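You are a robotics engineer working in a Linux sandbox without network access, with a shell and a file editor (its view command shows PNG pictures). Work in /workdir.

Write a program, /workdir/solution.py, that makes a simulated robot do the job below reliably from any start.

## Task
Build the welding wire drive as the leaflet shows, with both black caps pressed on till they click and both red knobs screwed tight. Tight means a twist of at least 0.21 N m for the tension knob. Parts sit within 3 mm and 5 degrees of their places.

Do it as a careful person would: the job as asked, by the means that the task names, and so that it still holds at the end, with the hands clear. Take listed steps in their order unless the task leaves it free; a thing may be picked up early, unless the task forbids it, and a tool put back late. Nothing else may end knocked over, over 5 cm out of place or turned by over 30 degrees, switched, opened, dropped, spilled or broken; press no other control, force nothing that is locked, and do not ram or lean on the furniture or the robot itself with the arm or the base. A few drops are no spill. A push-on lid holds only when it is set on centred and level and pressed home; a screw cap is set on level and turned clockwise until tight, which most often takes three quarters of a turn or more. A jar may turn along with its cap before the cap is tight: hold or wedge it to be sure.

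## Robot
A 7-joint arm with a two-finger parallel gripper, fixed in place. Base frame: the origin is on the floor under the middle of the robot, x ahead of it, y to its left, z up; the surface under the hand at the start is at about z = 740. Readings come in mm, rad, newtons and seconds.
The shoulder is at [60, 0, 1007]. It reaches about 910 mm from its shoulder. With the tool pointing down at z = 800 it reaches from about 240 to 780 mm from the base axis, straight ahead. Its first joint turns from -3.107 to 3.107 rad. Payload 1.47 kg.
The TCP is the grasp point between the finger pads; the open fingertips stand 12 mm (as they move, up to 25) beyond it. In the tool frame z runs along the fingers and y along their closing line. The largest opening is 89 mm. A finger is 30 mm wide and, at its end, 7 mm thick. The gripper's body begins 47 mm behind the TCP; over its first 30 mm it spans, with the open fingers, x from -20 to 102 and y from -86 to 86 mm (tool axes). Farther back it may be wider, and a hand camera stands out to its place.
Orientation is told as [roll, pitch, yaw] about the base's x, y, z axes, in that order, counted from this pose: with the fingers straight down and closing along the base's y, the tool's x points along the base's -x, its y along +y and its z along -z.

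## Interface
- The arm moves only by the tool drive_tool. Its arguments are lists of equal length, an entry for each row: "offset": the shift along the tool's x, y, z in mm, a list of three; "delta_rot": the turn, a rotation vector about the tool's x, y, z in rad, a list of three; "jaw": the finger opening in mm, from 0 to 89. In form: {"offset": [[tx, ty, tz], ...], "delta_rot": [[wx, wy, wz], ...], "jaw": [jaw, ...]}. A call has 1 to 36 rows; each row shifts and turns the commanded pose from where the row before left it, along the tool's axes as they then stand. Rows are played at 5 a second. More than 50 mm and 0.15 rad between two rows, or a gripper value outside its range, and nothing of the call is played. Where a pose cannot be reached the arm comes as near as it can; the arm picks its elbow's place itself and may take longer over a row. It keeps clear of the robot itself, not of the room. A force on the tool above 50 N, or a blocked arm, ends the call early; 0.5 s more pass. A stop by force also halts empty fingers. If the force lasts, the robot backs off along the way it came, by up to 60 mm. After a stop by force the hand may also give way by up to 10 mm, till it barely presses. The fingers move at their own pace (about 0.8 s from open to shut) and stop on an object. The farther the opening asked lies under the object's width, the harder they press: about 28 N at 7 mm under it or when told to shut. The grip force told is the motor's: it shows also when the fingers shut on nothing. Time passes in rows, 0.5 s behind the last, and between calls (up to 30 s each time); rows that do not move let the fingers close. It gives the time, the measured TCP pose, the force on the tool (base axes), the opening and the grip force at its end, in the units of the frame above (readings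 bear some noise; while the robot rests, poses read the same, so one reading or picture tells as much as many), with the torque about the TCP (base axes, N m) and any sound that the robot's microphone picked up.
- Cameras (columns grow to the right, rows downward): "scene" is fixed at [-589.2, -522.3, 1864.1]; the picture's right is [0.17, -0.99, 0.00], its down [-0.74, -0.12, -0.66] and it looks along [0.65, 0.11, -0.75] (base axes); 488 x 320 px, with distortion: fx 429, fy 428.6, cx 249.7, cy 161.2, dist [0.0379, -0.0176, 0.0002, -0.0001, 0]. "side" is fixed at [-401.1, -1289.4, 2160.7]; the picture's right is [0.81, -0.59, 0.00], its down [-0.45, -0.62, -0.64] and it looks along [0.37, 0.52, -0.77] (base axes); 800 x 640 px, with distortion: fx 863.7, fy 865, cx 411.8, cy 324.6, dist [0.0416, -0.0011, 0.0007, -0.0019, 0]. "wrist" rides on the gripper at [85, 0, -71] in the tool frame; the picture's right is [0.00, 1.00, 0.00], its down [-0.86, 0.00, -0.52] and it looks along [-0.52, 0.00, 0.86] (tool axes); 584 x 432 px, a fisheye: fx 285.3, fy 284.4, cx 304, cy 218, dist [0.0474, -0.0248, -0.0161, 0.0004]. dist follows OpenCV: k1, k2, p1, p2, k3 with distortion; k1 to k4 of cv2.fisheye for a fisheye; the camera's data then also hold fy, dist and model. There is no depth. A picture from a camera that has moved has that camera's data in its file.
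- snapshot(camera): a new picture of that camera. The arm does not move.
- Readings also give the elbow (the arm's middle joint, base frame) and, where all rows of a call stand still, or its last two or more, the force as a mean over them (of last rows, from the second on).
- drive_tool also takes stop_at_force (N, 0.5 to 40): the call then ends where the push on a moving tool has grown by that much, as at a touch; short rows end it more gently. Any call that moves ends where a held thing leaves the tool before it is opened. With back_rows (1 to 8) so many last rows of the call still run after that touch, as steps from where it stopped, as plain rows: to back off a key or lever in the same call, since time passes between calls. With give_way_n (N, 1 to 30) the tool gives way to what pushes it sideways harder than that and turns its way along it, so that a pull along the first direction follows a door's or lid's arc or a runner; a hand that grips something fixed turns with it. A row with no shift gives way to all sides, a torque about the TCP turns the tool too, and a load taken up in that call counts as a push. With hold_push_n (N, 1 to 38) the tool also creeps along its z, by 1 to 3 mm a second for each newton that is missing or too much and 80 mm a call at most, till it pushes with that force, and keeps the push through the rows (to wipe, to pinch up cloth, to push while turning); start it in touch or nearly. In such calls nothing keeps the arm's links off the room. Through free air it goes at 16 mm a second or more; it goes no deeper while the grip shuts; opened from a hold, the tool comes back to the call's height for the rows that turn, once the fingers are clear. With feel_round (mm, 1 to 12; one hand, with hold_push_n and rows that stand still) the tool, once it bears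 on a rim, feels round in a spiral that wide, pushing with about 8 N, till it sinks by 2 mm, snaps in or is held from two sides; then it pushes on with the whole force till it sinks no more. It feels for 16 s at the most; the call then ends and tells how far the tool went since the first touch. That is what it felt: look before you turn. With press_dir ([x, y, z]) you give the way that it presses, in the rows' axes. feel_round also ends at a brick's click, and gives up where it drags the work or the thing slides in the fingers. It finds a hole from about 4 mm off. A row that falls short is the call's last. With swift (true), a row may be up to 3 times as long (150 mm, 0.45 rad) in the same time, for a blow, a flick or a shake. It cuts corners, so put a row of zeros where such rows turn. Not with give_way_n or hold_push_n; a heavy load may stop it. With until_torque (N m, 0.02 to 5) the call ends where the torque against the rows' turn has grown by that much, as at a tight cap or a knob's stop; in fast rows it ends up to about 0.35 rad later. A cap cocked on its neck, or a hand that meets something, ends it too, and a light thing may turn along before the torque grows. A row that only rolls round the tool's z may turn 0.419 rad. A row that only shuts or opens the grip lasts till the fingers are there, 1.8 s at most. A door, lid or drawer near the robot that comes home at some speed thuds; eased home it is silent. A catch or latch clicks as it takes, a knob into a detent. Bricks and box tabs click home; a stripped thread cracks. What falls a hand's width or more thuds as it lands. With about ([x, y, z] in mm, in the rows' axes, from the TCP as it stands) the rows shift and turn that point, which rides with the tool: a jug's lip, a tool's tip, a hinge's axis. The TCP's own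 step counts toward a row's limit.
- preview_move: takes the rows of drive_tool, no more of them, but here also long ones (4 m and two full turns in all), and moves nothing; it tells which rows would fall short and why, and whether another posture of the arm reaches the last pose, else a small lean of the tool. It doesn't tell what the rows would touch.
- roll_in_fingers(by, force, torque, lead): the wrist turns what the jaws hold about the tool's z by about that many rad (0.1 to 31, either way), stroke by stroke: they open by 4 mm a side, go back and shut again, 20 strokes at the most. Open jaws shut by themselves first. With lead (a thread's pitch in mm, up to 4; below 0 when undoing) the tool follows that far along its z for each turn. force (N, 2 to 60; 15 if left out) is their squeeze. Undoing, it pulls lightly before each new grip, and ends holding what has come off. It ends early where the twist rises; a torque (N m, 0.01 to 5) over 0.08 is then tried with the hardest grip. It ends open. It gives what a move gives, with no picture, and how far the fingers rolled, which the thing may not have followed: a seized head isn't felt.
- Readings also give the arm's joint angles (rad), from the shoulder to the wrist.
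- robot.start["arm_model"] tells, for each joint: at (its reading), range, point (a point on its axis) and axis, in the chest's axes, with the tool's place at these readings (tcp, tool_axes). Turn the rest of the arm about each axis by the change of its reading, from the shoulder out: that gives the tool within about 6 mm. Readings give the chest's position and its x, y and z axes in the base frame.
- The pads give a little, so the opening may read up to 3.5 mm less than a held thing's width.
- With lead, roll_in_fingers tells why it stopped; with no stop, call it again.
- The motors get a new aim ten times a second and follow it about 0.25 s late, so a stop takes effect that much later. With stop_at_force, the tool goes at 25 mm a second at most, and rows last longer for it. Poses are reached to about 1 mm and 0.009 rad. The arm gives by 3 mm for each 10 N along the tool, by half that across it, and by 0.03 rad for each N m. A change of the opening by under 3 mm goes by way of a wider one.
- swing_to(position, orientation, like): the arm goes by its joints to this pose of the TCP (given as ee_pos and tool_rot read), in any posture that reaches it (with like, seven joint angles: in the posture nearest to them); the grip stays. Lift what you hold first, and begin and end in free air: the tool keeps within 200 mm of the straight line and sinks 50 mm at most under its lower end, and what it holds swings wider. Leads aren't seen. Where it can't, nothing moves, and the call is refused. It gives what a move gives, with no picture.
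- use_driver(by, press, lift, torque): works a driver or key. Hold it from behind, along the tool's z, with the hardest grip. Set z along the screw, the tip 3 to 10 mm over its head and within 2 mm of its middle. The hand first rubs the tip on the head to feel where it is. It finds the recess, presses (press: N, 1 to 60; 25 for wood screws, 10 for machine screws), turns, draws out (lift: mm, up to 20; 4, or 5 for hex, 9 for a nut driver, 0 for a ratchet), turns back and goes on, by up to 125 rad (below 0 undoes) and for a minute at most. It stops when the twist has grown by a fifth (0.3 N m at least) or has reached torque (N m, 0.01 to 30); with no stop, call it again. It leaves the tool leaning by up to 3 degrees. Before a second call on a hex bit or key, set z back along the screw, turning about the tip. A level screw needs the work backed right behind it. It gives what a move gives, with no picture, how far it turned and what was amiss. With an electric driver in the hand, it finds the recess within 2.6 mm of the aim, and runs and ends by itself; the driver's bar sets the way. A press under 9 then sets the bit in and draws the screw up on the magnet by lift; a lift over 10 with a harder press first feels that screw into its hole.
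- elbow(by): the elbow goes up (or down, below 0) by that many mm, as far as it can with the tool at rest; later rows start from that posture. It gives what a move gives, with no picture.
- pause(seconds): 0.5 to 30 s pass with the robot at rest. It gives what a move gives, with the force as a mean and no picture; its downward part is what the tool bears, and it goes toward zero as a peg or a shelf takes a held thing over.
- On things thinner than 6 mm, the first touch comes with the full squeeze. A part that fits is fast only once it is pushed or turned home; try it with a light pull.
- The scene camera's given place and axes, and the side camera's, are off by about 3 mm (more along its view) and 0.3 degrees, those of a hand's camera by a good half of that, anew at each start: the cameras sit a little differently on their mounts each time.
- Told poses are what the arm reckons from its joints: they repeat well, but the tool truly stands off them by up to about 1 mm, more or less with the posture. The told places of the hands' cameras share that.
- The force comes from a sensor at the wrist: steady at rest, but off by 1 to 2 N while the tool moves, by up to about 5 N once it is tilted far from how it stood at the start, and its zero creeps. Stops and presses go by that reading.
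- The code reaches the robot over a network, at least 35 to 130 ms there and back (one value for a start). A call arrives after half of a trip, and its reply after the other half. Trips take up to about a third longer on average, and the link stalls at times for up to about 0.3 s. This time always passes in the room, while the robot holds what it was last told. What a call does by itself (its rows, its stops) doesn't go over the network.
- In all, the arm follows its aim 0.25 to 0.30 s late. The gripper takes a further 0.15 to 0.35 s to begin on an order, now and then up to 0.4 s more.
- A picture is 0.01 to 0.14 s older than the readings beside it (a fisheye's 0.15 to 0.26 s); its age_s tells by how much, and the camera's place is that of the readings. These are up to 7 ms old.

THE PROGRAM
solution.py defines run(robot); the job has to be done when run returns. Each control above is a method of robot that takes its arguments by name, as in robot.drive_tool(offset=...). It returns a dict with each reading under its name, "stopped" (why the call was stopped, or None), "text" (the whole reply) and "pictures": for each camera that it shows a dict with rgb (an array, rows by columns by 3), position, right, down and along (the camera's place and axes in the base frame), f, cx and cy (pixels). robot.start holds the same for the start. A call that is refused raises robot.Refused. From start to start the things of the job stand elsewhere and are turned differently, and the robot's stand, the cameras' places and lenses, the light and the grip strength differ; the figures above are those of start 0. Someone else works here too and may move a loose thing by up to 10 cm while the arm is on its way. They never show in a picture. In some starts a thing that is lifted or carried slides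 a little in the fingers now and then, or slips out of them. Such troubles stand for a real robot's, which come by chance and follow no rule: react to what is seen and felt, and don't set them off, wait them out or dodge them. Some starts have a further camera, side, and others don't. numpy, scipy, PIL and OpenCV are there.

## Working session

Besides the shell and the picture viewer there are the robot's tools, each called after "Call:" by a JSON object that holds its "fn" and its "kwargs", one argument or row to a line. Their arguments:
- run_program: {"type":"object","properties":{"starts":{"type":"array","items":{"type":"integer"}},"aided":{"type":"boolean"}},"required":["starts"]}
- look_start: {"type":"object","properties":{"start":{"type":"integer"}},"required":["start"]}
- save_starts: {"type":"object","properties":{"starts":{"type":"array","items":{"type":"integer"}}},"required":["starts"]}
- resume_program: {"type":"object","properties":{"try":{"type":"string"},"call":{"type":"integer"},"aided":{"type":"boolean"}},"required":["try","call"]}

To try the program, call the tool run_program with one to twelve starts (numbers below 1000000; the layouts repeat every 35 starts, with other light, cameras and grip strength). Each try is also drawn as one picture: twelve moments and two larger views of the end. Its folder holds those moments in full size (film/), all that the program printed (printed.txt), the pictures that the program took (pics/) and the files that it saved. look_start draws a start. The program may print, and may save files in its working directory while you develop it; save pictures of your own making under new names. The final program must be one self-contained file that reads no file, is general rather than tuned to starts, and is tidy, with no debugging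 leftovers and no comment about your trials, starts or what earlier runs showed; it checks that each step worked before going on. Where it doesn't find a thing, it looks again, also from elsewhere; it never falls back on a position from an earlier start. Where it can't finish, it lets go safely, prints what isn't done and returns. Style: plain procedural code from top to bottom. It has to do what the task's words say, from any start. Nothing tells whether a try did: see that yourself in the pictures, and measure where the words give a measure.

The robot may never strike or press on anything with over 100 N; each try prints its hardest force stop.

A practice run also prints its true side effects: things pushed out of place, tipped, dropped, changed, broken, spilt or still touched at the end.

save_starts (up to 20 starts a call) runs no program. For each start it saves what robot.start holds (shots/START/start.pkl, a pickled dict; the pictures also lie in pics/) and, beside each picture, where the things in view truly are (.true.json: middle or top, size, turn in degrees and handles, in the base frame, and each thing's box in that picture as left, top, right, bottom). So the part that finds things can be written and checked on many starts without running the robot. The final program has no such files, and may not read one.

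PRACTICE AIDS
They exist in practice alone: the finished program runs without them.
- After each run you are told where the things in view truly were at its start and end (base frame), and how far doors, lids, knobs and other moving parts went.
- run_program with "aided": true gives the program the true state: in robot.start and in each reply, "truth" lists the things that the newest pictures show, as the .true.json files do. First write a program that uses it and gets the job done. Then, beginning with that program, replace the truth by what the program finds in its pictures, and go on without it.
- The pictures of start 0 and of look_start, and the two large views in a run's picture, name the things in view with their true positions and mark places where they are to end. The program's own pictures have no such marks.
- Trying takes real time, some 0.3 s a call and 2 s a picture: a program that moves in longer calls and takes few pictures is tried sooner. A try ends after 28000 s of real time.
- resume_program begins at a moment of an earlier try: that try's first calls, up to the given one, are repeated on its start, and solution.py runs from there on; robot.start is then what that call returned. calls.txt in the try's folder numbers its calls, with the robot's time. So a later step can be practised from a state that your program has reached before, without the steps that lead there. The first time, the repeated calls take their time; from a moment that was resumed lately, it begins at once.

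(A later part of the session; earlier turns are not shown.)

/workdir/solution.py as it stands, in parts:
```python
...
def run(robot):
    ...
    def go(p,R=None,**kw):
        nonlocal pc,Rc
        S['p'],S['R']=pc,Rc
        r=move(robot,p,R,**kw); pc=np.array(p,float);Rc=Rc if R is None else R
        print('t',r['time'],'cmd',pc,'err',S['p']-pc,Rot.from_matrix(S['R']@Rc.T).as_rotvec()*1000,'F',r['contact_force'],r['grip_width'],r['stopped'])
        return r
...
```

View /workdir/v/a.png

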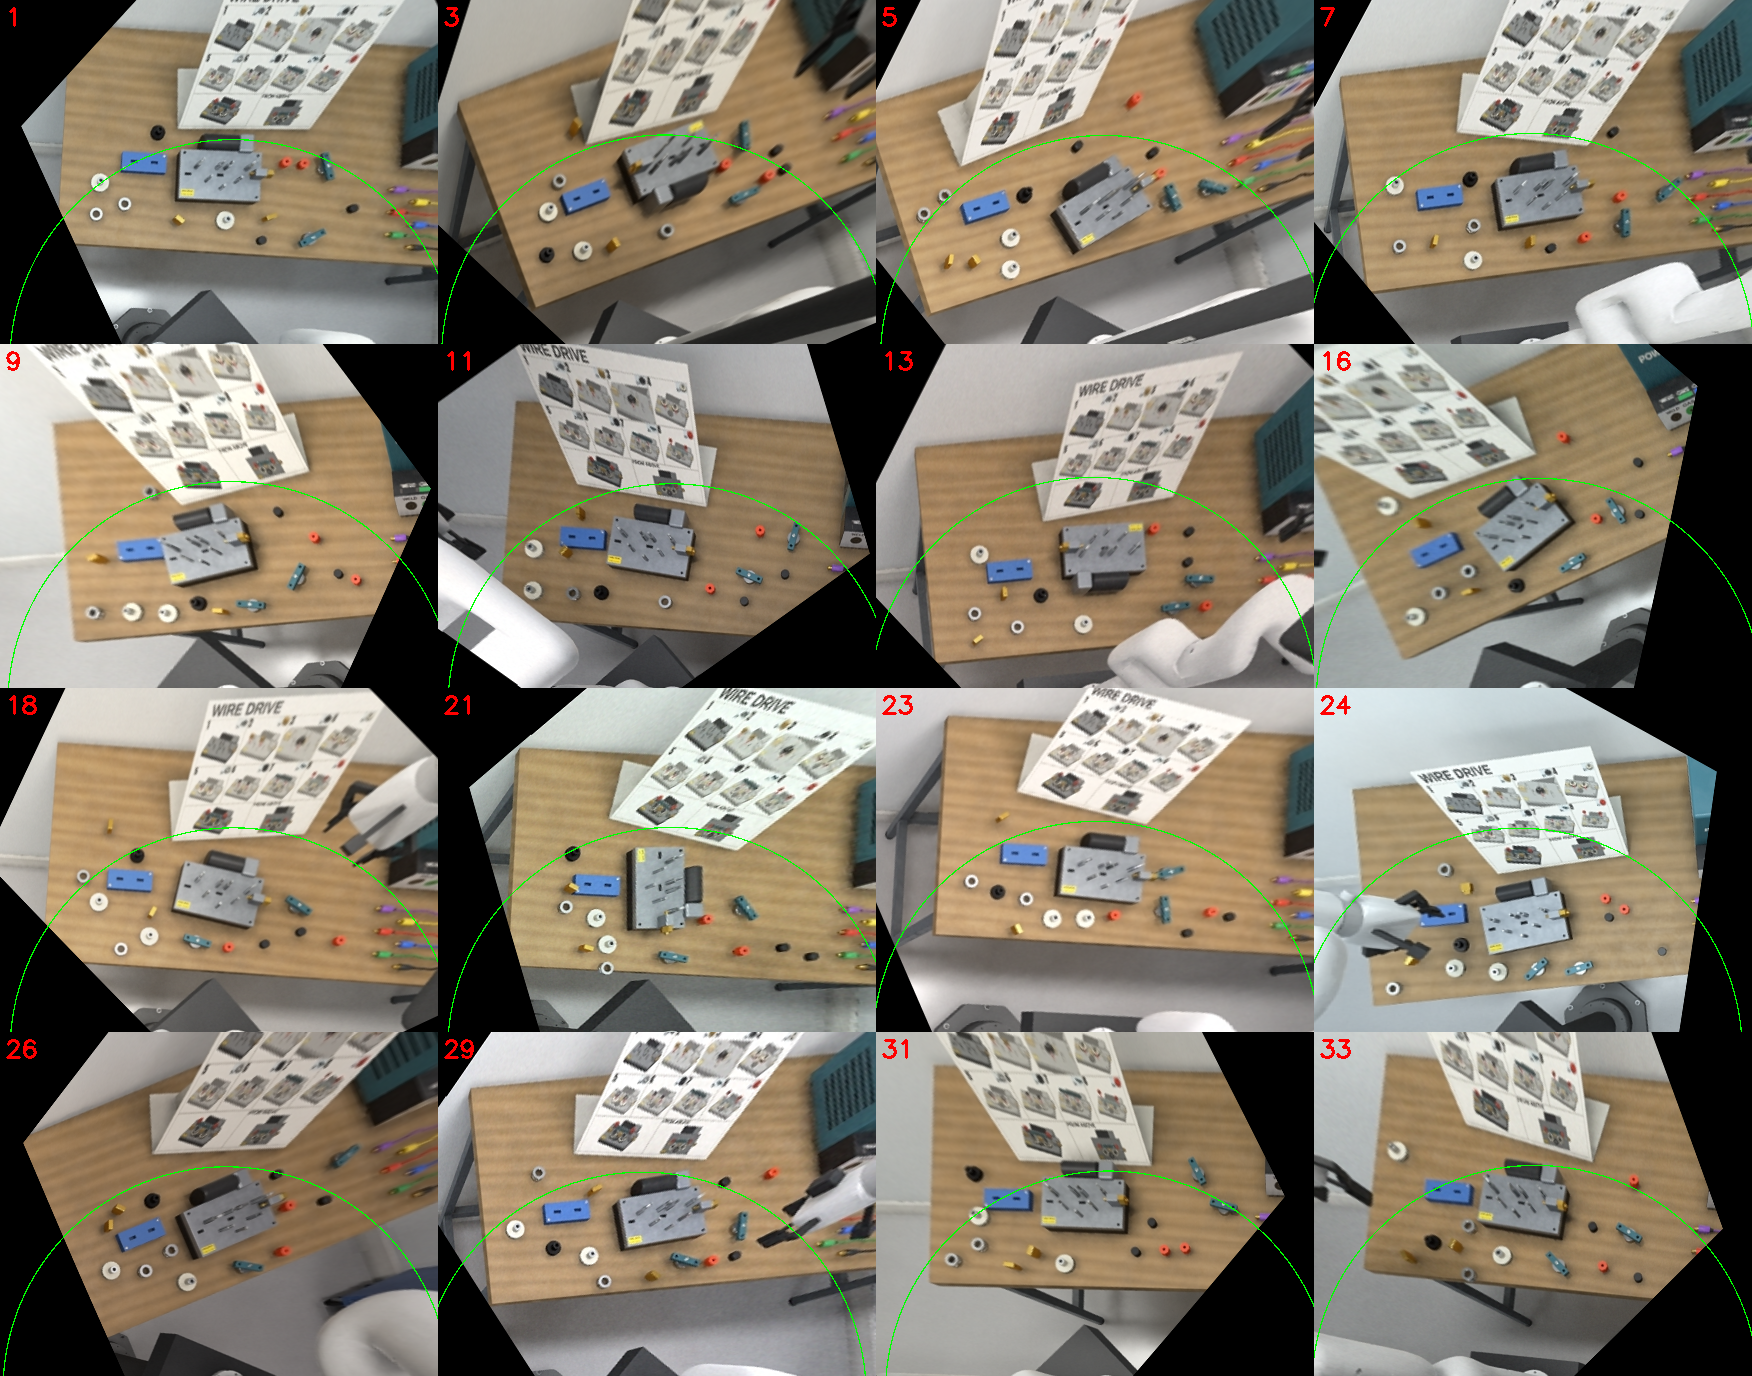

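Call:
{"fn": "save_starts", "kwargs": {
  "starts": [46,48,59,39,74,109,3504,3511,70024,700033,700000,700001,700002,700003,700005,700006,700007,700008,700009,700010]
}}

```text
shots/46: start.pkl, pics/000_scene.true.json, pics/000_wrist.true.json, pics/000_side.true.json
shots/48: start.pkl, pics/000_scene.true.json, pics/000_wrist.true.json, pics/000_side.true.json
shots/59: start.pkl, pics/000_scene.true.json, pics/000_wrist.true.json, pics/000_side.true.json
shots/39: start.pkl, pics/000_scene.true.json, pics/000_wrist.true.json, pics/000_side.true.json
shots/74: start.pkl, pics/000_scene.true.json, pics/000_wrist.true.json, pics/000_side.true.json
shots/109: start.pkl, pics/000_scene.true.json, pics/000_wrist.true.json, pics/000_side.true.json
shots/3504: start.pkl, pics/000_scene.true.json, pics/000_wrist.true.json, pics/000_side.true.json
shots/3511: start.pkl, pics/000_scene.true.json, pics/000_wrist.true.json, pics/000_side.true.json
shots/70024: start.pkl, pics/000_scene.true.json, pics/000_wrist.true.json, pics/000_side.true.json
shots/700033: start.pkl, pics/000_scene.true.json, pics/000_wrist.true.json, pics/000_side.true.json
shots/700000: start.pkl, pics/000_scene.true.json, pics/000_wrist.true.json, pics/000_side.true.json
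shots/700001: start.pkl, pics/000_scene.true.json, pics/000_wrist.true.json, pics/000_side.true.json
shots/700002: start.pkl, pics/000_scene.true.json, pics/000_wrist.true.json, pics/000_side.true.json
shots/700003: start.pkl, pics/000_scene.true.json, pics/000_wrist.true.json, pics/000_side.true.json
shots/700005: start.pkl, pics/000_scene.true.json, pics/000_wrist.true.json, pics/000_side.true.json
shots/700006: start.pkl, pics/000_scene.true.json, pics/000_wrist.true.json, pics/000_side.true.json
shots/700007: start.pkl, pics/000_scene.true.json, pics/000_wrist.true.json, pics/000_side.true.json
shots/700008: start.pkl, pics/000_scene.true.json, pics/000_wrist.true.json, pics/000_side.true.json
shots/700009: start.pkl, pics/000_scene.true.json, pics/000_wrist.true.json, pics/000_side.true.json
shots/700010: start.pkl, pics/000_scene.true.json, pics/000_wrist.true.json, pics/000_side.true.json
```

```bash
cd /workdir; python3 -c "
import pickle,json,glob,numpy as np
for s in [46, 48, 59, 39, 74, 109, 3504, 3511, 70024, 700033, 700000, 700001, 700002, 700003, 700005, 700006, 700007, 700008, 700009, 700010]:
    d=pickle.load(open(f'shots/{s}/start.pkl','rb'))
    f=lambda s:[(x['name'],x['centre'],x['yaw'],x['tilt']) for x in json.load(open(f'shots/{s}/pics/000_scene.true.json'))['things']]
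    a,b=f(s),f(s%35);w=d['pictures']['wrist'];c=d['pictures']['scene']
    print(s,s%35,list(d['pictures']),d['ee_pos'],w['f'],c['f'],c['position'],len(a),[x for x in a if x not in b][:3])
"
```

```text
46 11 ['scene', 'wrist', 'side'] [350.0, 384.5, 1096.6] 285.3 429.0 [-540.3  556.2 1897.8] 15 [('leaflet', [501.0, 637.0, 873.0], -51.0, 0)]
48 13 ['scene', 'wrist', 'side'] [418.3, 198.2, 1038.7] 285.3 429.0 [ -22.3 -998.8 1640.6] 14 []
59 24 ['scene', 'wrist', 'side'] [-0.6, -359.2, 1021.3] 285.3 428.9 [ 401.1  558.7 1907.9] 15 [('green plug', [-182.0, -643.0, 749.0], -45.0, 90)]
39 4 ['scene', 'wrist', 'side'] [461.0, -46.8, 1035.9] 285.3 429.0 [-203.  -741.1 1764.8] 15 []
74 4 ['scene', 'wrist', 'side'] [448.8, 203.2, 1069.3] 285.3 410.5 [-143.7 -490.5 1463.1] 14 []
109 4 ['scene', 'wrist', 'side'] [413.6, -207.5, 1050.2] 285.3 419.6 [ 173.   794.4 1868.9] 14 [('drive pinion', [455.0, 209.0, 752.0], -96.0, 0), ('pressure arm', [415.0, -308.0, 752.0], -101.0, 0), ('pressure arm', [529.0, -349.0, 752.0], -64.0, 0)]
3504 4 ['scene', 'wrist', 'side'] [461.0, 43.4, 1059.7] 285.3 326.1 [ 441.   708.8 1505.1] 15 []
3511 11 ['scene', 'wrist', 'side'] [216.1, 341.4, 1005.6] 285.3 261.3 [ 854.   183.7 1700.7] 15 [('leaflet', [501.0, 637.0, 873.0], -51.0, 0)]
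70024 24 ['scene', 'wrist', 'side'] [418.3, -120.3, 1046.9] 285.3 355.1 [-386.9 -299.6 1623.9] 14 []
700033 33 ['scene', 'wrist', 'side'] [367.9, 170.0, 1033.2] 285.3 373.7 [  66.  -418.5 1551.2] 14 []
700000 0 ['scene', 'wrist', 'side'] [432.3, -165.5, 1004.0] 285.3 361.1 [-370.7 -399.1 1600.3] 14 [('pressure arm', [210.0, -310.0, 752.0], 136.0, 0)]
700001 1 ['scene', 'wrist', 'side'] [473.3, 247.2, 995.6] 285.3 334.5 [-345.1  595.2 1504. ] 15 [('leaflet', [643.0, 604.0, 873.0], -42.0, 0)]
700002 2 ['scene', 'wrist', 'side'] [22.3, -390.2, 1013.3] 285.3 279.1 [-154.1 -727.4 1602.7] 15 [('green plug', [-40.0, -713.0, 749.0], -45.0, 90)]
700003 3 ['scene', 'wrist', 'side'] [296.1, 344.8, 1015.4] 285.3 311.9 [ 481.1 -312.  1646.9] 14 []
700005 5 ['scene', 'wrist', 'side'] [257.9, 331.6, 1095.8] 285.3 325.4 [ 759.2 -350.3 1609.5] 14 []
700006 6 ['scene', 'wrist', 'side'] [390.9, -246.9, 1065.1] 285.3 332.6 [ 205.3  599.  1458.2] 14 [('drive pinion', [408.0, 233.0, 752.0], -133.0, 0), ('wire guide', [560.0, 233.0, 757.0], 18.0, 0), ('feed roll', [509.0, 321.0, 747.0], -150.0, 0)]
700007 7 ['scene', 'wrist', 'side'] [398.2, -333.8, 1088.7] 285.3 429.0 [-143.8 -528.2 1500.8] 16 []
700008 8 ['scene', 'wrist', 'side'] [464.0, -81.8, 1075.6] 285.3 318.3 [-339.2  591.3 1464.3] 14 []
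700009 9 ['scene', 'wrist', 'side'] [127.7, 375.1, 1081.5] 285.3 347.7 [ 475.9 -543.3 1388.6] 14 []
700010 10 ['scene', 'wrist', 'side'] [419.1, -66.8, 1053.7] 285.3 318.3 [ 186.4  585.4 1570.1] 14 []
```

```bash
cd /workdir; cat > dev/m_motion.py <<'EOF'
# ---------------------------------------------------------------- poses and motion
# A pose is (x, y, z, heading, lean_x, lean_y): the TCP, the direction of the hand's camera
# side, and the rotation vector by which the fingers lean away from straight down.

def turn(vector):
    return Rotation.from_rotvec(vector).as_matrix()


def turn_z(angle):
    return turn([0.0, 0.0, angle])


def wrap(angle, period=2 * np.pi):
    return (angle + period / 2) % period - period / 2


def bearing(point):
    return np.arctan2(point[1] - job["shoulder"][1], point[0] - job["shoulder"][0])


def radius(point):
    return np.hypot(point[0] - job["shoulder"][0], point[1] - job["shoulder"][1])


def polar(angle, distance, z):
    return np.r_[job["shoulder"][:2] + distance * np.array([np.cos(angle), np.sin(angle)]), z]


def axes_of(pose):
    return turn([pose[4], pose[5], 0.0]) @ turn_z(pose[3]) @ DOWN


def hand_axes(heading, lean=0.0, toward=0.0):
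    """Tool axes with the camera toward heading and the fingertips leaning toward a direction."""
    return turn(lean * np.array([np.sin(toward), -np.cos(toward), 0.0])) @ turn_z(heading) @ DOWN


def pose_of(point, axes):
    """The heading is kept within half a turn of the bearing, as the last joint is."""
    side = np.cross([0.0, 0.0, -1.0], axes[:, 2])
    size = np.linalg.norm(side)
    lean = side * np.arctan2(size, -axes[2, 2]) / max(size, 1e-9)
    x_axis = turn(-lean) @ axes[:, 0]
    heading = bearing(point) + wrap(np.arctan2(x_axis[1], x_axis[0]) - bearing(point))
    return np.r_[point, heading, lean[:2]]


def shifted(pose, shift):
    return pose + np.r_[shift, 0.0, 0.0, 0.0]


def raised(pose, height):
    return shifted(pose, height * UP)


def tip_length(opening):
    """How far the fingertips stand beyond the TCP; the fingers swing on 55 mm links."""
    return np.sqrt(55.0 ** 2 - (opening / 2 - 9.0) ** 2) - 29.9


def reach_left(pose):
    """Millimetres by which the arm could stretch farther at this pose."""
    along = axes_of(pose)[:, 2]
    outward = turn([pose[4], pose[5], 0.0]) @ turn_z(bearing(pose))[:, 0]
    wrist = pose[:3] - 246.8 * along - 76.0 * outward
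    stretch = np.linalg.norm(wrist - job["shoulder"])
    return min(648.8 - stretch, stretch - 130.0)


def note(reply):
    axes = Rotation.from_euler("xyz", reply["tool_rot"]).as_matrix() @ TOOL_ZERO
    job["pose"] = pose_of(np.array(reply["ee_pos"], float), axes)
    job["force"] = np.array(reply.get("mean force", reply["contact_force"]), float)
    job["reply"] = reply
    trace(reply)#DEV
    return reply


def path_between(start, goal, step=40.0, angle=0.13):
    change = goal - start
    count = int(np.ceil(max(np.linalg.norm(change[:3]) / step, np.linalg.norm(change[3:]) / angle, 1)))
    return [start + change * (i + 1) / count for i in range(count)]


def play(poses, **options):
    """Drive through the poses, a row for each; tells whether all rows were played."""
    for first in range(0, len(poses), 36):
        offsets, turns = [], []
        for pose in poses[first:first + 36]:
            axes = axes_of(job["aim"])
            offsets.append((axes.T @ (pose[:3] - job["aim"][:3])).tolist())
            turns.append(Rotation.from_matrix(axes.T @ axes_of(pose)).as_rotvec().tolist())
            job["aim"] = pose.copy()
        reply = note(job["robot"].drive_tool(offset=offsets, delta_rot=turns,
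                                             jaw=[float(job["jaw"])] * len(offsets), **options))
        if reply["stopped"] or "hold_push_n" in options or "give_way_n" in options:
            job["aim"] = job["pose"].copy()
        if reply["stopped"]:
            return False
    return True


def move(goal, step=40.0, angle=0.13, rest=0, **options):
    return play(path_between(job["aim"], goal, step, angle) + [goal] * rest, **options)


def set_jaw(opening):
    job["jaw"] = float(np.clip(opening, 0.0, OPEN))
    play([job["aim"]] * 2)
    return job["reply"]["grip_width"]


def settle(goal, within=0.25):
    """Bring the measured pose to the goal, in free air."""
    move(goal, rest=3)
    for _ in range(4):
        error = goal - job["pose"]
        log('settle', error[:3], error[3:]*1000)#DEV
        if np.linalg.norm(error[:2]) < within and abs(error[2]) < 0.8 and np.abs(error[3:]).max() < 0.006:
            break
        move(job["aim"] + error * np.r_[np.ones(3), np.abs(error[3:]) > 0.003], rest=2)


def swing(goal):
    """Go by the joints into the posture with the elbow up."""
    like = [bearing(goal), 0.0, 0.0, 2.0, 0.0, 1.0, bearing(goal) - goal[3]]
    angles = Rotation.from_matrix(axes_of(goal) @ TOOL_ZERO).as_euler("xyz")
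    reply = note(job["robot"].swing_to(position=goal[:3].tolist(), orientation=angles.tolist(),
                                       like=[float(q) for q in like]))
    job["aim"] = (job["pose"] if reply["stopped"] else goal).copy()


EOF
cat > dev/m_cam.py <<'EOF'
# ---------------------------------------------------------------- the hand's camera

def mounted(view, mount):
    """The view with the camera's told place put right by a correction of its mount."""
    return dict(view, at=view["told_at"] + view["told_axes"] @ mount[:3],
                axes=view["told_axes"] @ turn(mount[3:6]), focal=view["told_focal"] * (1 + mount[6]))


def view_of(picture):
    left, _, right = np.linalg.svd(np.stack([picture["right"], picture["down"], picture["along"]], axis=1))
    view = {"told_at": np.array(picture["position"], float), "told_axes": left @ right,
            "told_focal": np.array([picture["f"], picture["fy"]], float),
            "middle": np.array([picture["cx"], picture["cy"]], float), "dist": np.array(picture["dist"], float),
            "rgb": np.asarray(picture["rgb"], np.float32), "pose": job["pose"].copy(),
            "opening": job["reply"]["grip_width"]}
    view = mounted(view, job["mount"])
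    view["free"] = free_pixels(view)
    return view


def look():
    picture = job["robot"].snapshot(camera="wrist")["pictures"]["wrist"]
    keep(picture)#DEV
    return view_of(picture)


def project(points, view):
    local = (points - view["at"]) @ view["axes"]
    aside = np.hypot(local[..., 0], local[..., 1]) + 1e-9
    angle = np.arctan2(aside, local[..., 2])
    k, square = view["dist"], np.minimum(angle, 1.25) ** 2
    bent = angle * (1 + square * (k[0] + square * (k[1] + square * (k[2] + square * k[3]))))
    return local[..., :2] * (bent / aside)[..., None] * view["focal"] + view["middle"]


def rays(pixels, view):
    flat = (pixels - view["middle"]) / view["focal"]
    bent = np.hypot(flat[..., 0], flat[..., 1]) + 1e-9
    k, angle = view["dist"], bent
    for _ in range(8):
        square = np.minimum(angle, 1.25) ** 2
        angle = bent / (1 + square * (k[0] + square * (k[1] + square * (k[2] + square * k[3]))))
    local = np.concatenate([flat * (np.sin(angle) / bent)[..., None], np.cos(angle)[..., None]], axis=-1)
    return local @ view["axes"].T


def sample(image, pixels, method=cv2.INTER_LINEAR):
    pixels = pixels.astype(np.float32)
    if pixels.ndim == 2:
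        return sample(image, pixels[:, None], method)[:, 0]
    return cv2.remap(image, pixels[..., 0], pixels[..., 1], method)


def box_points(xs, ys, zs, counts=(2, 2, 2)):
    lines = [np.linspace(*span, count) for span, count in zip((xs, ys, zs), counts)]
    return np.stack(np.meshgrid(*lines), axis=-1).reshape(-1, 3)


def free_pixels(view):
    """1 where the picture shows the room, 0 on the hand and outside the lens's circle."""
    free = np.zeros(view["rgb"].shape[:2], np.uint8)
    cv2.circle(free, tuple(int(c) for c in view["middle"]), int(1.01 * view["focal"][0]), 1, -1)
    free[:2], free[-2:], free[:, :2], free[:, -2:] = 0, 0, 0, 0
    half, tip = view["opening"] / 2, tip_length(view["opening"])
    boxes = [box_points((-20, 40), (-62, 62), (-62, -56), (2, 7, 2)), box_points((-20, 22), (-86, 86), (-60, -42), (2, 7, 2))]
    for side in (-1, 1):
        boxes.append(box_points((-15.8, 15.8), (side * (half - 0.3), side * (half + 9.5)), (tip - 45, tip + 1), (3, 2, 4)))
        boxes.append(box_points((-16, 18), (side * half, side * (half + 42)), (-60, tip - 39), (3, 3, 3)))
    for corners in boxes:
        pixels = project(corners @ axes_of(view["pose"]).T + view["pose"][:3], view)
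        cv2.fillConvexPoly(free, cv2.convexHull(np.round(pixels).astype(np.int32)), 0)
    return free


def edge_profiles(view, points, tangents, span):
    """Edge strength across each projected model edge, in half-pixel steps over +-span pixels."""
    pixels = project(points, view)
    along = project(points + 0.1 * tangents, view) - pixels
    along /= np.linalg.norm(along, axis=1, keepdims=True) + 1e-12
    across = np.c_[along[:, 1], -along[:, 0]]
    steps = np.arange(-span - 1.5, span + 1.51, 0.5)
    line = pixels[:, None] + across[:, None] * steps[None, :, None]
    colours = sum(sample(view["rgb"], line + k * along[:, None]) for k in (-1, 0, 1)) / 3
    slope = gaussian_filter1d(np.sqrt(colours + 8.0), 1.3, axis=1, order=1)
    free = sample(view["free"], line, cv2.INTER_NEAREST)
    strength = 2 * np.linalg.norm(slope, axis=2) * free
    return pixels, across, steps, strength, free[:, len(steps) // 2] > 0


def find_edges(view, points, tangents, span, least=0.25):
    """For each model edge point: the picture's edge near it, its normal, and whether there is one."""
    pixels, across, steps, strength, free = edge_profiles(view, points, tangents, span)
    before, here, after = strength[:, 2:-4], strength[:, 3:-3], strength[:, 4:-2]
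    steps = steps[3:-3]
    peaks = np.where((here >= before) & (here >= after) & (before > 0) & (after > 0), here, 0.0)
    best = (np.arange(len(points)), (np.sqrt(peaks) * np.exp(-0.5 * (steps / span) ** 2)).argmax(axis=1))
    curve = np.minimum(before[best] - 2 * here[best] + after[best], -1e-9)
    shift = steps[best[1]] + 0.5 * np.clip(0.5 * (before[best] - after[best]) / curve, -1, 1)
    return pixels + across * shift[:, None], across, free & (peaks[best] > least), free


def fit_edges(scene, start, spread, spans, least=0.25):
    """Adjust parameters till model edges lie on picture edges.

    scene(parameters, fixed) lists (view, points, tangents), choosing its points as at the parameters
    `fixed`. The spread holds each parameter near its start. Gives the parameters and the share of
    the visible model edges that were found.
    """
    start, spread = np.array(start, float), np.array(spread, float)
    values, share = start.copy(), 0.0
    for span in spans:
        fixed = values.copy()
        found = [find_edges(view, points, tangents, span, least) for view, points, tangents in scene(fixed, fixed)]

        def misfit(trial):
            return np.concatenate([((project(points, view) - edge) * across).sum(axis=1)[good]
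                                   for (view, points, _), (edge, across, good, _) in zip(scene(trial, fixed), found)])

        error = misfit(values)
        slopes = np.stack([(misfit(values + 1e-3 * step) - error) * 1e3 for step in np.diag(spread)], axis=1)
        change = np.zeros(len(values))
        for softness in (0.7, 0.4, 0.25, 0.2):
            weights = 1 / (1 + ((error + slopes @ change) / (softness * span)) ** 2) ** 2
            weighted = slopes.T * weights
            change = -np.linalg.solve(weighted @ slopes + np.eye(len(values)),
                                      weighted @ error + (values - start) / spread)
        values = values + change * spread
        share = (np.abs(error + slopes @ change) < 0.9).sum() / max(sum(f[3].sum() for f in found), 12)
    return values, share


def rectangle_edges(x, y, length, width, z, step):
    corners = np.array([[-1, -1], [1, -1], [1, 1], [-1, 1], [-1, -1]]) * [length / 2, width / 2] + [x, y]
    rows = []
    for a, b in zip(corners, corners[1:]):
        size = np.linalg.norm(b - a)
        for distance in np.linspace(1.5, size - 1.5, max(int(size / step), 3)):
            rows.append(np.r_[a + (b - a) * distance / size, z, (b - a) / size, 0.0])
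    return np.array(rows)


def circle_edges(x, y, size, z, count):
    angles = np.arange(count) * 2 * np.pi / count
    cos, sin = np.cos(angles), np.sin(angles)
    return np.c_[x + size * cos, y + size * sin, np.full(count, z), -sin, cos, np.zeros(count)]


def plate_edges(slots=True):
    """Points and tangents of the plate's outline, label, bolts and slots."""
    outline = rectangle_edges(0, 0, 249.0, 149.3, 0, 7)
    x, y = outline[:, 0], outline[:, 1]
    hidden = ((y > 70) & (x > 40) & (x < 110)) | ((x > 120) & (np.abs(y) < 30))
    edges = [outline[~hidden], rectangle_edges(-99.95, -57.8, 40.2, 20.3, 0.4, 4)]
    edges += [circle_edges(x, y, 3.9, 0.7, 12) for x, y in ((112.8, -63.9), (112.8, 63.9), (-112.8, 63.9))]
    if slots:
        edges += [rectangle_edges(x, 0, 20.9, 8.8, 0, 2.5) for x in (0, -99.85)]
    return np.vstack(edges)


def on_base(local, base=None):
    base = job["base"] if base is None else base
    return np.asarray(local, float) @ turn_z(base[3]).T + base[:3]


def fit_base(views, base, spread, spans, slots=True):
    """Fit the base's place and heading, and with eleven spreads also the camera's mount."""
    edges = plate_edges(slots)

    def scene(values, _):
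        points, tangents = on_base(edges[:, :3], values), edges[:, 3:] @ turn_z(values[3]).T
        return [(mounted(view, values[4:]) if len(values) > 4 else view, points, tangents) for view in views]

    return fit_edges(scene, np.r_[base, job["mount"]][:len(spread)], spread, spans)


EOF
cat > dev/m_head.py <<'EOF'
import cv2
import numpy as np
from scipy.ndimage import gaussian_filter1d
from scipy.spatial.transform import Rotation

UP = np.array([0.0, 0.0, 1.0])
DOWN = np.diag([1.0, -1.0, -1.0])
TOOL_ZERO = np.diag([-1.0, 1.0, -1.0])
CAMERA = np.array([85.0, 0.0, -71.0])
SIGHT = np.array([-0.517, 0.0, 0.856])
OPEN = 89.0
job = {}

EOF
cat > dev/m_dev.py <<'EOF'
import pickle, time, sys
np.set_printoptions(precision=2,suppress=True,linewidth=200)
DEV={'n':0,'pics':[],'v':1}
def log(*a):
    print('[%d]'%DEV['n'],*[round(float(x),2) if isinstance(x,(float,np.floating)) else x for x in a])
KNOWN=('time','ee_pos','tool_rot','contact_force','ft_torque','grip_width','gripper_force','joint','elbow','chest','mean force')
def trace(r):
    DEV['n']+=1
    extra=[l for l in r['text'].split('\n') if not l.startswith(KNOWN)]
    extra=[l.replace("the force on the tool changed by as much as was asked; the commanded pose now lies on the row's line, as far along as the tool got",'touch') for l in extra]
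    f=sys._getframe(2);names=[]
    while f and f.f_code.co_name!='run' and len(names)<4: names.append(f.f_code.co_name);f=f.f_back
    print('   .',DEV['n'],r['time'],'<'.join(n for n in names if n not in('play','move')),r['ee_pos'],'F',r['contact_force'],'T',r['ft_torque'],'w',r['grip_width'],r['gripper_force'],'q',np.array(r['joint angles']).round(1).tolist(),*extra)
def keep(p):
    DEV['n']+=1
    f=sys._getframe(2)
    DEV['pics'].append(dict(n=DEV['n'],tag=f.f_code.co_name,pic={k:v for k,v in p.items() if k!='rgb'},png=cv2.imencode('.png',np.asarray(p['rgb']))[1],pose=job['pose'].copy(),w=job['reply']['grip_width'],mount=job['mount'].copy(),base=np.copy(job.get('base')),kind=job.get('kind'),truth=job['reply'].get('truth')))
def dump():
    pickle.dump(DEV['pics'],open('log.pkl','wb'))

EOF
cat > dev/t1.py <<'EOF'
def truth():
    DEV['n']+=1
    return job['robot'].snapshot(camera='scene')['truth']
def viewpose(c,axes,d): return pose_of(c-axes@(CAMERA+d*SIGHT),axes)
def run(robot):
    try: run2(robot)
    finally: dump()
def run2(robot):
    job.update(robot=robot,jaw=OPEN,mount=np.zeros(7));note(robot.start);DEV['n']=0
    T=robot.start['truth'];b=T[0];yaw=np.radians(b['yaw'])
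    job['base']=np.r_[np.array(b['centre'])-turn_z(yaw)@[12.5,26,7],yaw]
    az=bearing(job['base'])
    swing(pose_of(polar(az,400,1050),hand_axes(az)))
    views=[]
    for spin,lean,tw in ((0,0.4,0),(-1.3,0,0),(-2.6,0,0),(0,-0.3,0),(1.3,0,0),(2.6,0,0)):
        move(viewpose(job['base'][:3],hand_axes(az+spin,lean,az+tw),215),rest=2);views.append(look())
    v,sh=fit_base(views,job['base'],[5,5,5,.05,2,2,3,.004,.004,.004,.003],(7,4,2,2))
    log(v[:4],v[4:7],v[7:]*1000,sh);job['base']=v[:4];job['mount']=v[4:];yaw=v[3]
    for w in views: log(fit_base([mounted(w,job['mount'])],job['base'],[2,2,2,.02],(3,2))[0]-job['base'])
    steps=[('wire guide',30,14,(0,0,-10),0,np.pi/2),('wire guide',30,14,(-100,0,-10),0,np.pi/2),('drive pinion',22,12,(0,-42.1,0),26,np.pi/2),
     ('roll gear',22,12,(-45,-20.45,0),36,np.pi/2),('roll gear',22,12,(45,-20.45,0),36,np.pi/2),('feed roll',40,2.5,(-45,-20.45,10),36,0),('feed roll',40,2.5,(45,-20.45,10),36,0),
     ('roll cap',27,3,(-45,-20.45,25),36,0),('roll cap',27,3,(45,-20.45,25),36,0),('pressure arm',20,15,(-45,20.5,11),34,0),('pressure arm',20,15,(45,20.5,11),34,0),
     ('tension knob',30,10,(-77,20.5,35),50,0),('tension knob',30,10,(77,20.5,35),50,0)]
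    used=[]
    for name,w,ht,seat,entry,ang in steps:
        i=[i for i,t in enumerate(T) if t['name']==name and i not in used][0];used.append(i);t=T[i];job['kind']=name
        log('=====',name)
        c=np.array([*t['centre'][:2],740.]);az=bearing(c);h=az
        if name in('wire guide','pressure arm'): h=az+wrap(np.radians(t['yaw'])+ang-az,np.pi)
        s=on_base(seat);h2=bearing(s)+wrap(yaw+ang-bearing(s),np.pi)
        dx=5*np.sign(np.sin(h2-yaw)) if name=='wire guide' else 0
        A=hand_axes(h);g=pose_of(c+UP*(ht+tip_length(w))-A[:,0]*dx,A)
        job['jaw']=w+14
        up=g.copy();up[2]=890;move(up);settle(raised(g,30),.5);look()
        move(g,stop_at_force=6,rest=2);set_jaw(w-8);look()
        hold=axes_of(job['pose']).T@(c-job['pose'][:3]);log('hold',hold);hold[1]=0
        A=hand_axes(h2);e=pose_of(s-A@hold,A);hov=raised(e,entry-seat[2]+4);up2=hov.copy();up2[2]=890
        move(up);move(up2);settle(hov);v=look()
        log('base now',fit_base([v],job['base'],[2,2,2,.02],(3,2),False)[0]-job['base'])
        move(raised(e,-3),stop_at_force=6);log('height over seat',job['pose'][2]-e[2])
        if job['pose'][2]-e[2]>1.5:
            play([job['aim']]*10,hold_push_n=30 if 'cap' in name else 10,feel_round=4);log('height over seat',job['pose'][2]-e[2],job['pose'][:2]-e[:2])
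        if 'knob' in name:
            look()
            for k in range(3):
                r=note(robot.roll_in_fingers(by=31,force=15,torque=0.3,lead=1.25));log('height over seat',job['pose'][2]-e[2]);job['aim']=job['pose'].copy()
                log([x for x in truth() if x['name']==name])
                if 'twist' in r['text']:break
        look();set_jaw(w+7);a=job['aim'].copy();a[2]=890;move(a,rest=2);job['aim']=job['pose'].copy();look()
        log([(turn_z(-yaw)@(x['centre']-job['base'][:3]),x['tilt'],x['yaw']) for x in truth() if x['name']==name])
EOF
cat dev/m_head.py dev/m_dev.py dev/m_motion.py dev/m_cam.py dev/t1.py > solution.py
```

```text
(no output)
```

Call:
{"fn": "run_program", "kwargs": {
  "starts": [4],
  "aided": true
}}

```text
start 4: the program crashed; ended at 0 s after 0 calls; force stops 0; side effects: none; picture: runs/008_start4/film.png
truly, at the start (base frame, mm): wire drive base middle [532.0, -24.0, 783.0], turned 176.0 degrees; drive pinion middle [455.0, 210.0, 752.0], turned -96.0 degrees; wire guide middle [576.0, 358.0, 757.0], turned 31.0 degrees; roll gear middle [639.0, 143.0, 752.0], turned 125.0 degrees; feed roll middle [470.0, 399.0, 747.0], turned -81.0 degrees; pressure arm middle [415.0, -307.0, 752.0], turned -101.0 degrees; wire guide middle [459.0, 135.0, 757.0], turned 134.0 degrees; roll gear middle [383.0, 148.0, 752.0], turned 176.0 degrees; feed roll middle [405.0, 288.0, 747.0], turned 176.0 degrees; pressure arm middle [530.0, -349.0, 752.0], turned -64.0 degrees; roll cap middle [389.0, -386.0, 748.0], turned -86.0 degrees; tension knob middle [453.0, -176.0, 752.0], turned -125.0 degrees; roll cap middle [652.0, -209.0, 748.0], turned 61.0 degrees; tension knob middle [440.0, -476.0, 752.0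], turned 9.0 degrees; leaflet middle [831.0, 26.0, 873.0], turned -100.0 degrees
truly, at the end (base frame, mm): wire drive base middle [532.0, -24.0, 783.0], turned 176.0 degrees; drive pinion middle [455.0, 210.0, 752.0], turned -96.0 degrees; wire guide middle [576.0, 358.0, 757.0], turned 31.0 degrees; roll gear middle [639.0, 143.0, 752.0], turned 125.0 degrees; feed roll middle [470.0, 399.0, 747.0], turned -81.0 degrees; pressure arm middle [415.0, -307.0, 752.0], turned -101.0 degrees; wire guide middle [459.0, 135.0, 757.0], turned 134.0 degrees; roll gear middle [383.0, 148.0, 752.0], turned 176.0 degrees; feed roll middle [405.0, 288.0, 747.0], turned 176.0 degrees; pressure arm middle [530.0, -349.0, 752.0], turned -64.0 degrees; roll cap middle [389.0, -386.0, 748.0], turned -86.0 degrees; tension knob middle [453.0, -176.0, 752.0], turned -125.0 degrees; roll cap middle [652.0, -209.0, 748.0], turned 61.0 degrees; tension knob middle [440.0, -476.0, 752.0], turned 9.0 degrees; leaflet middle [831.0, 26.0, 873.0], turned -100.0 degrees
Traceback (most recent call last):
  File "solution.py", line 346, in run
    try: run2(robot)
         ~~~~^^^^^^^
  File "solution.py", line 349, in run2
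    job.update(robot=robot,jaw=OPEN,mount=np.zeros(7));note(robot.start);DEV['n']=0
                                                       ~~~~^^^^^^^^^^^^^
  File "solution.py", line 105, in note
    job["pose"] = pose_of(np.array(reply["ee_pos"], float), axes)
                  ~~~~~~~^^^^^^^^^^^^^^^^^^^^^^^^^^^^^^^^^^^^^^^^
  File "solution.py", line 77, in pose_of
    heading = bearing(point) + wrap(np.arctan2(x_axis[1], x_axis[0]) - bearing(point))
              ~~~~~~~^^^^^^^
  File "solution.py", line 51, in bearing
    return np.arctan2(point[1] - job["shoulder"][1], point[0] - job["shoulder"][0])
                                 ~~~^^^^^^^^^^^^
KeyError: 'shoulder'
```

```bash
cd /workdir; d=$(ls -d runs/* | tail -1); echo $d; grep -v "^   \..*\]$" $d/printed.txt | sed 's/ q \[[^]]*\]//' | grep -v settle | cut -c1-400; grep "] settle" $d/printed.txt | head -24
```

```text
runs/008_start4
Traceback (most recent call last):
  File "solution.py", line 346, in run
    try: run2(robot)
         ~~~~^^^^^^^
  File "solution.py", line 349, in run2
    job.update(robot=robot,jaw=OPEN,mount=np.zeros(7));note(robot.start);DEV['n']=0
                                                       ~~~~^^^^^^^^^^^^^
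  File "solution.py", line 105, in note
    job["pose"] = pose_of(np.array(reply["ee_pos"], float), axes)
                  ~~~~~~~^^^^^^^^^^^^^^^^^^^^^^^^^^^^^^^^^^^^^^^^
  File "solution.py", line 77, in pose_of
    heading = bearing(point) + wrap(np.arctan2(x_axis[1], x_axis[0]) - bearing(point))
              ~~~~~~~^^^^^^^
  File "solution.py", line 51, in bearing
    return np.arctan2(point[1] - job["shoulder"][1], point[0] - job["shoulder"][0])
                                 ~~~^^^^^^^^^^^^
KeyError: 'shoulder'
```

```bash
cd /workdir; sed -i "s/job.update(robot=robot,jaw=OPEN,/job.update(robot=robot,shoulder=np.array([60,0,1007.]),jaw=OPEN,/" dev/t1.py
python3 - <<'EOF'
s=open('dev/m_dev.py').read()
s=s.replace("DEV={","LOGF=open('log.txt','w')\ndef lprint(*a): print(*a,file=LOGF,flush=True)\nDEV={").replace("    print(","    lprint(")
open('dev/m_dev.py','w').write(s)
EOF
cat dev/m_head.py dev/m_dev.py dev/m_motion.py dev/m_cam.py dev/t1.py > solution.py
```

```text
(no output)
```

Call:
{"fn": "run_program", "kwargs": {
  "starts": [4],
  "aided": true
}}

```text
start 4: the program ran to its end; ended at 786 s after 308 calls; force stops 0; side effects: none; picture: runs/009_start4/film.png
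truly, at the start (base frame, mm): wire drive base middle [532.0, -24.0, 783.0], turned 176.0 degrees; drive pinion middle [455.0, 210.0, 752.0], turned -96.0 degrees; wire guide middle [576.0, 358.0, 757.0], turned 31.0 degrees; roll gear middle [639.0, 143.0, 752.0], turned 125.0 degrees; feed roll middle [470.0, 399.0, 747.0], turned -81.0 degrees; pressure arm middle [415.0, -307.0, 752.0], turned -101.0 degrees; wire guide middle [459.0, 135.0, 757.0], turned 134.0 degrees; roll gear middle [383.0, 148.0, 752.0], turned 176.0 degrees; feed roll middle [405.0, 288.0, 747.0], turned 176.0 degrees; pressure arm middle [530.0, -349.0, 752.0], turned -64.0 degrees; roll cap middle [389.0, -386.0, 748.0], turned -86.0 degrees; tension knob middle [453.0, -176.0, 752.0], turned -125.0 degrees; roll cap middle [652.0, -209.0, 748.0], turned 61.0 degrees; tension knob middle [440.0, -476.0, 752.0], turned 9.0 degrees; leaflet middle [831.0, 26.0, 873.0], turned -100.0 degrees
truly, at the end (base frame, mm): wire drive base middle [532.0, -24.0, 783.0], turned 176.0 degrees; drive pinion middle [455.0, 286.0, 752.0], turned -99.0 degrees; wire guide middle [546.0, 1.0, 784.0], turned -4.0 degrees; roll gear middle [592.0, 19.0, 788.0], turned -165.0 degrees; feed roll middle [592.0, 19.0, 793.0], turned -138.0 degrees; pressure arm middle [589.0, -23.0, 800.0], turned -4.0 degrees; wire guide middle [646.0, -6.0, 784.0], turned 176.0 degrees; roll gear middle [502.0, 25.0, 788.0], turned -123.0 degrees; feed roll middle [502.0, 25.0, 793.0], turned 132.0 degrees; pressure arm middle [499.0, -16.0, 800.0], turned -3.0 degrees; roll cap middle [592.0, 18.0, 809.0], turned -41.0 degrees; tension knob middle [621.0, -25.0, 824.0], turned -132.0 degrees; roll cap middle [503.0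, 25.0, 811.0], turned 73.0 degrees; tension knob middle [468.0, -14.0, 824.0], turned 29.0 degrees; leaflet middle [831.0, 26.0, 873.0], turned -100.0 degrees
```

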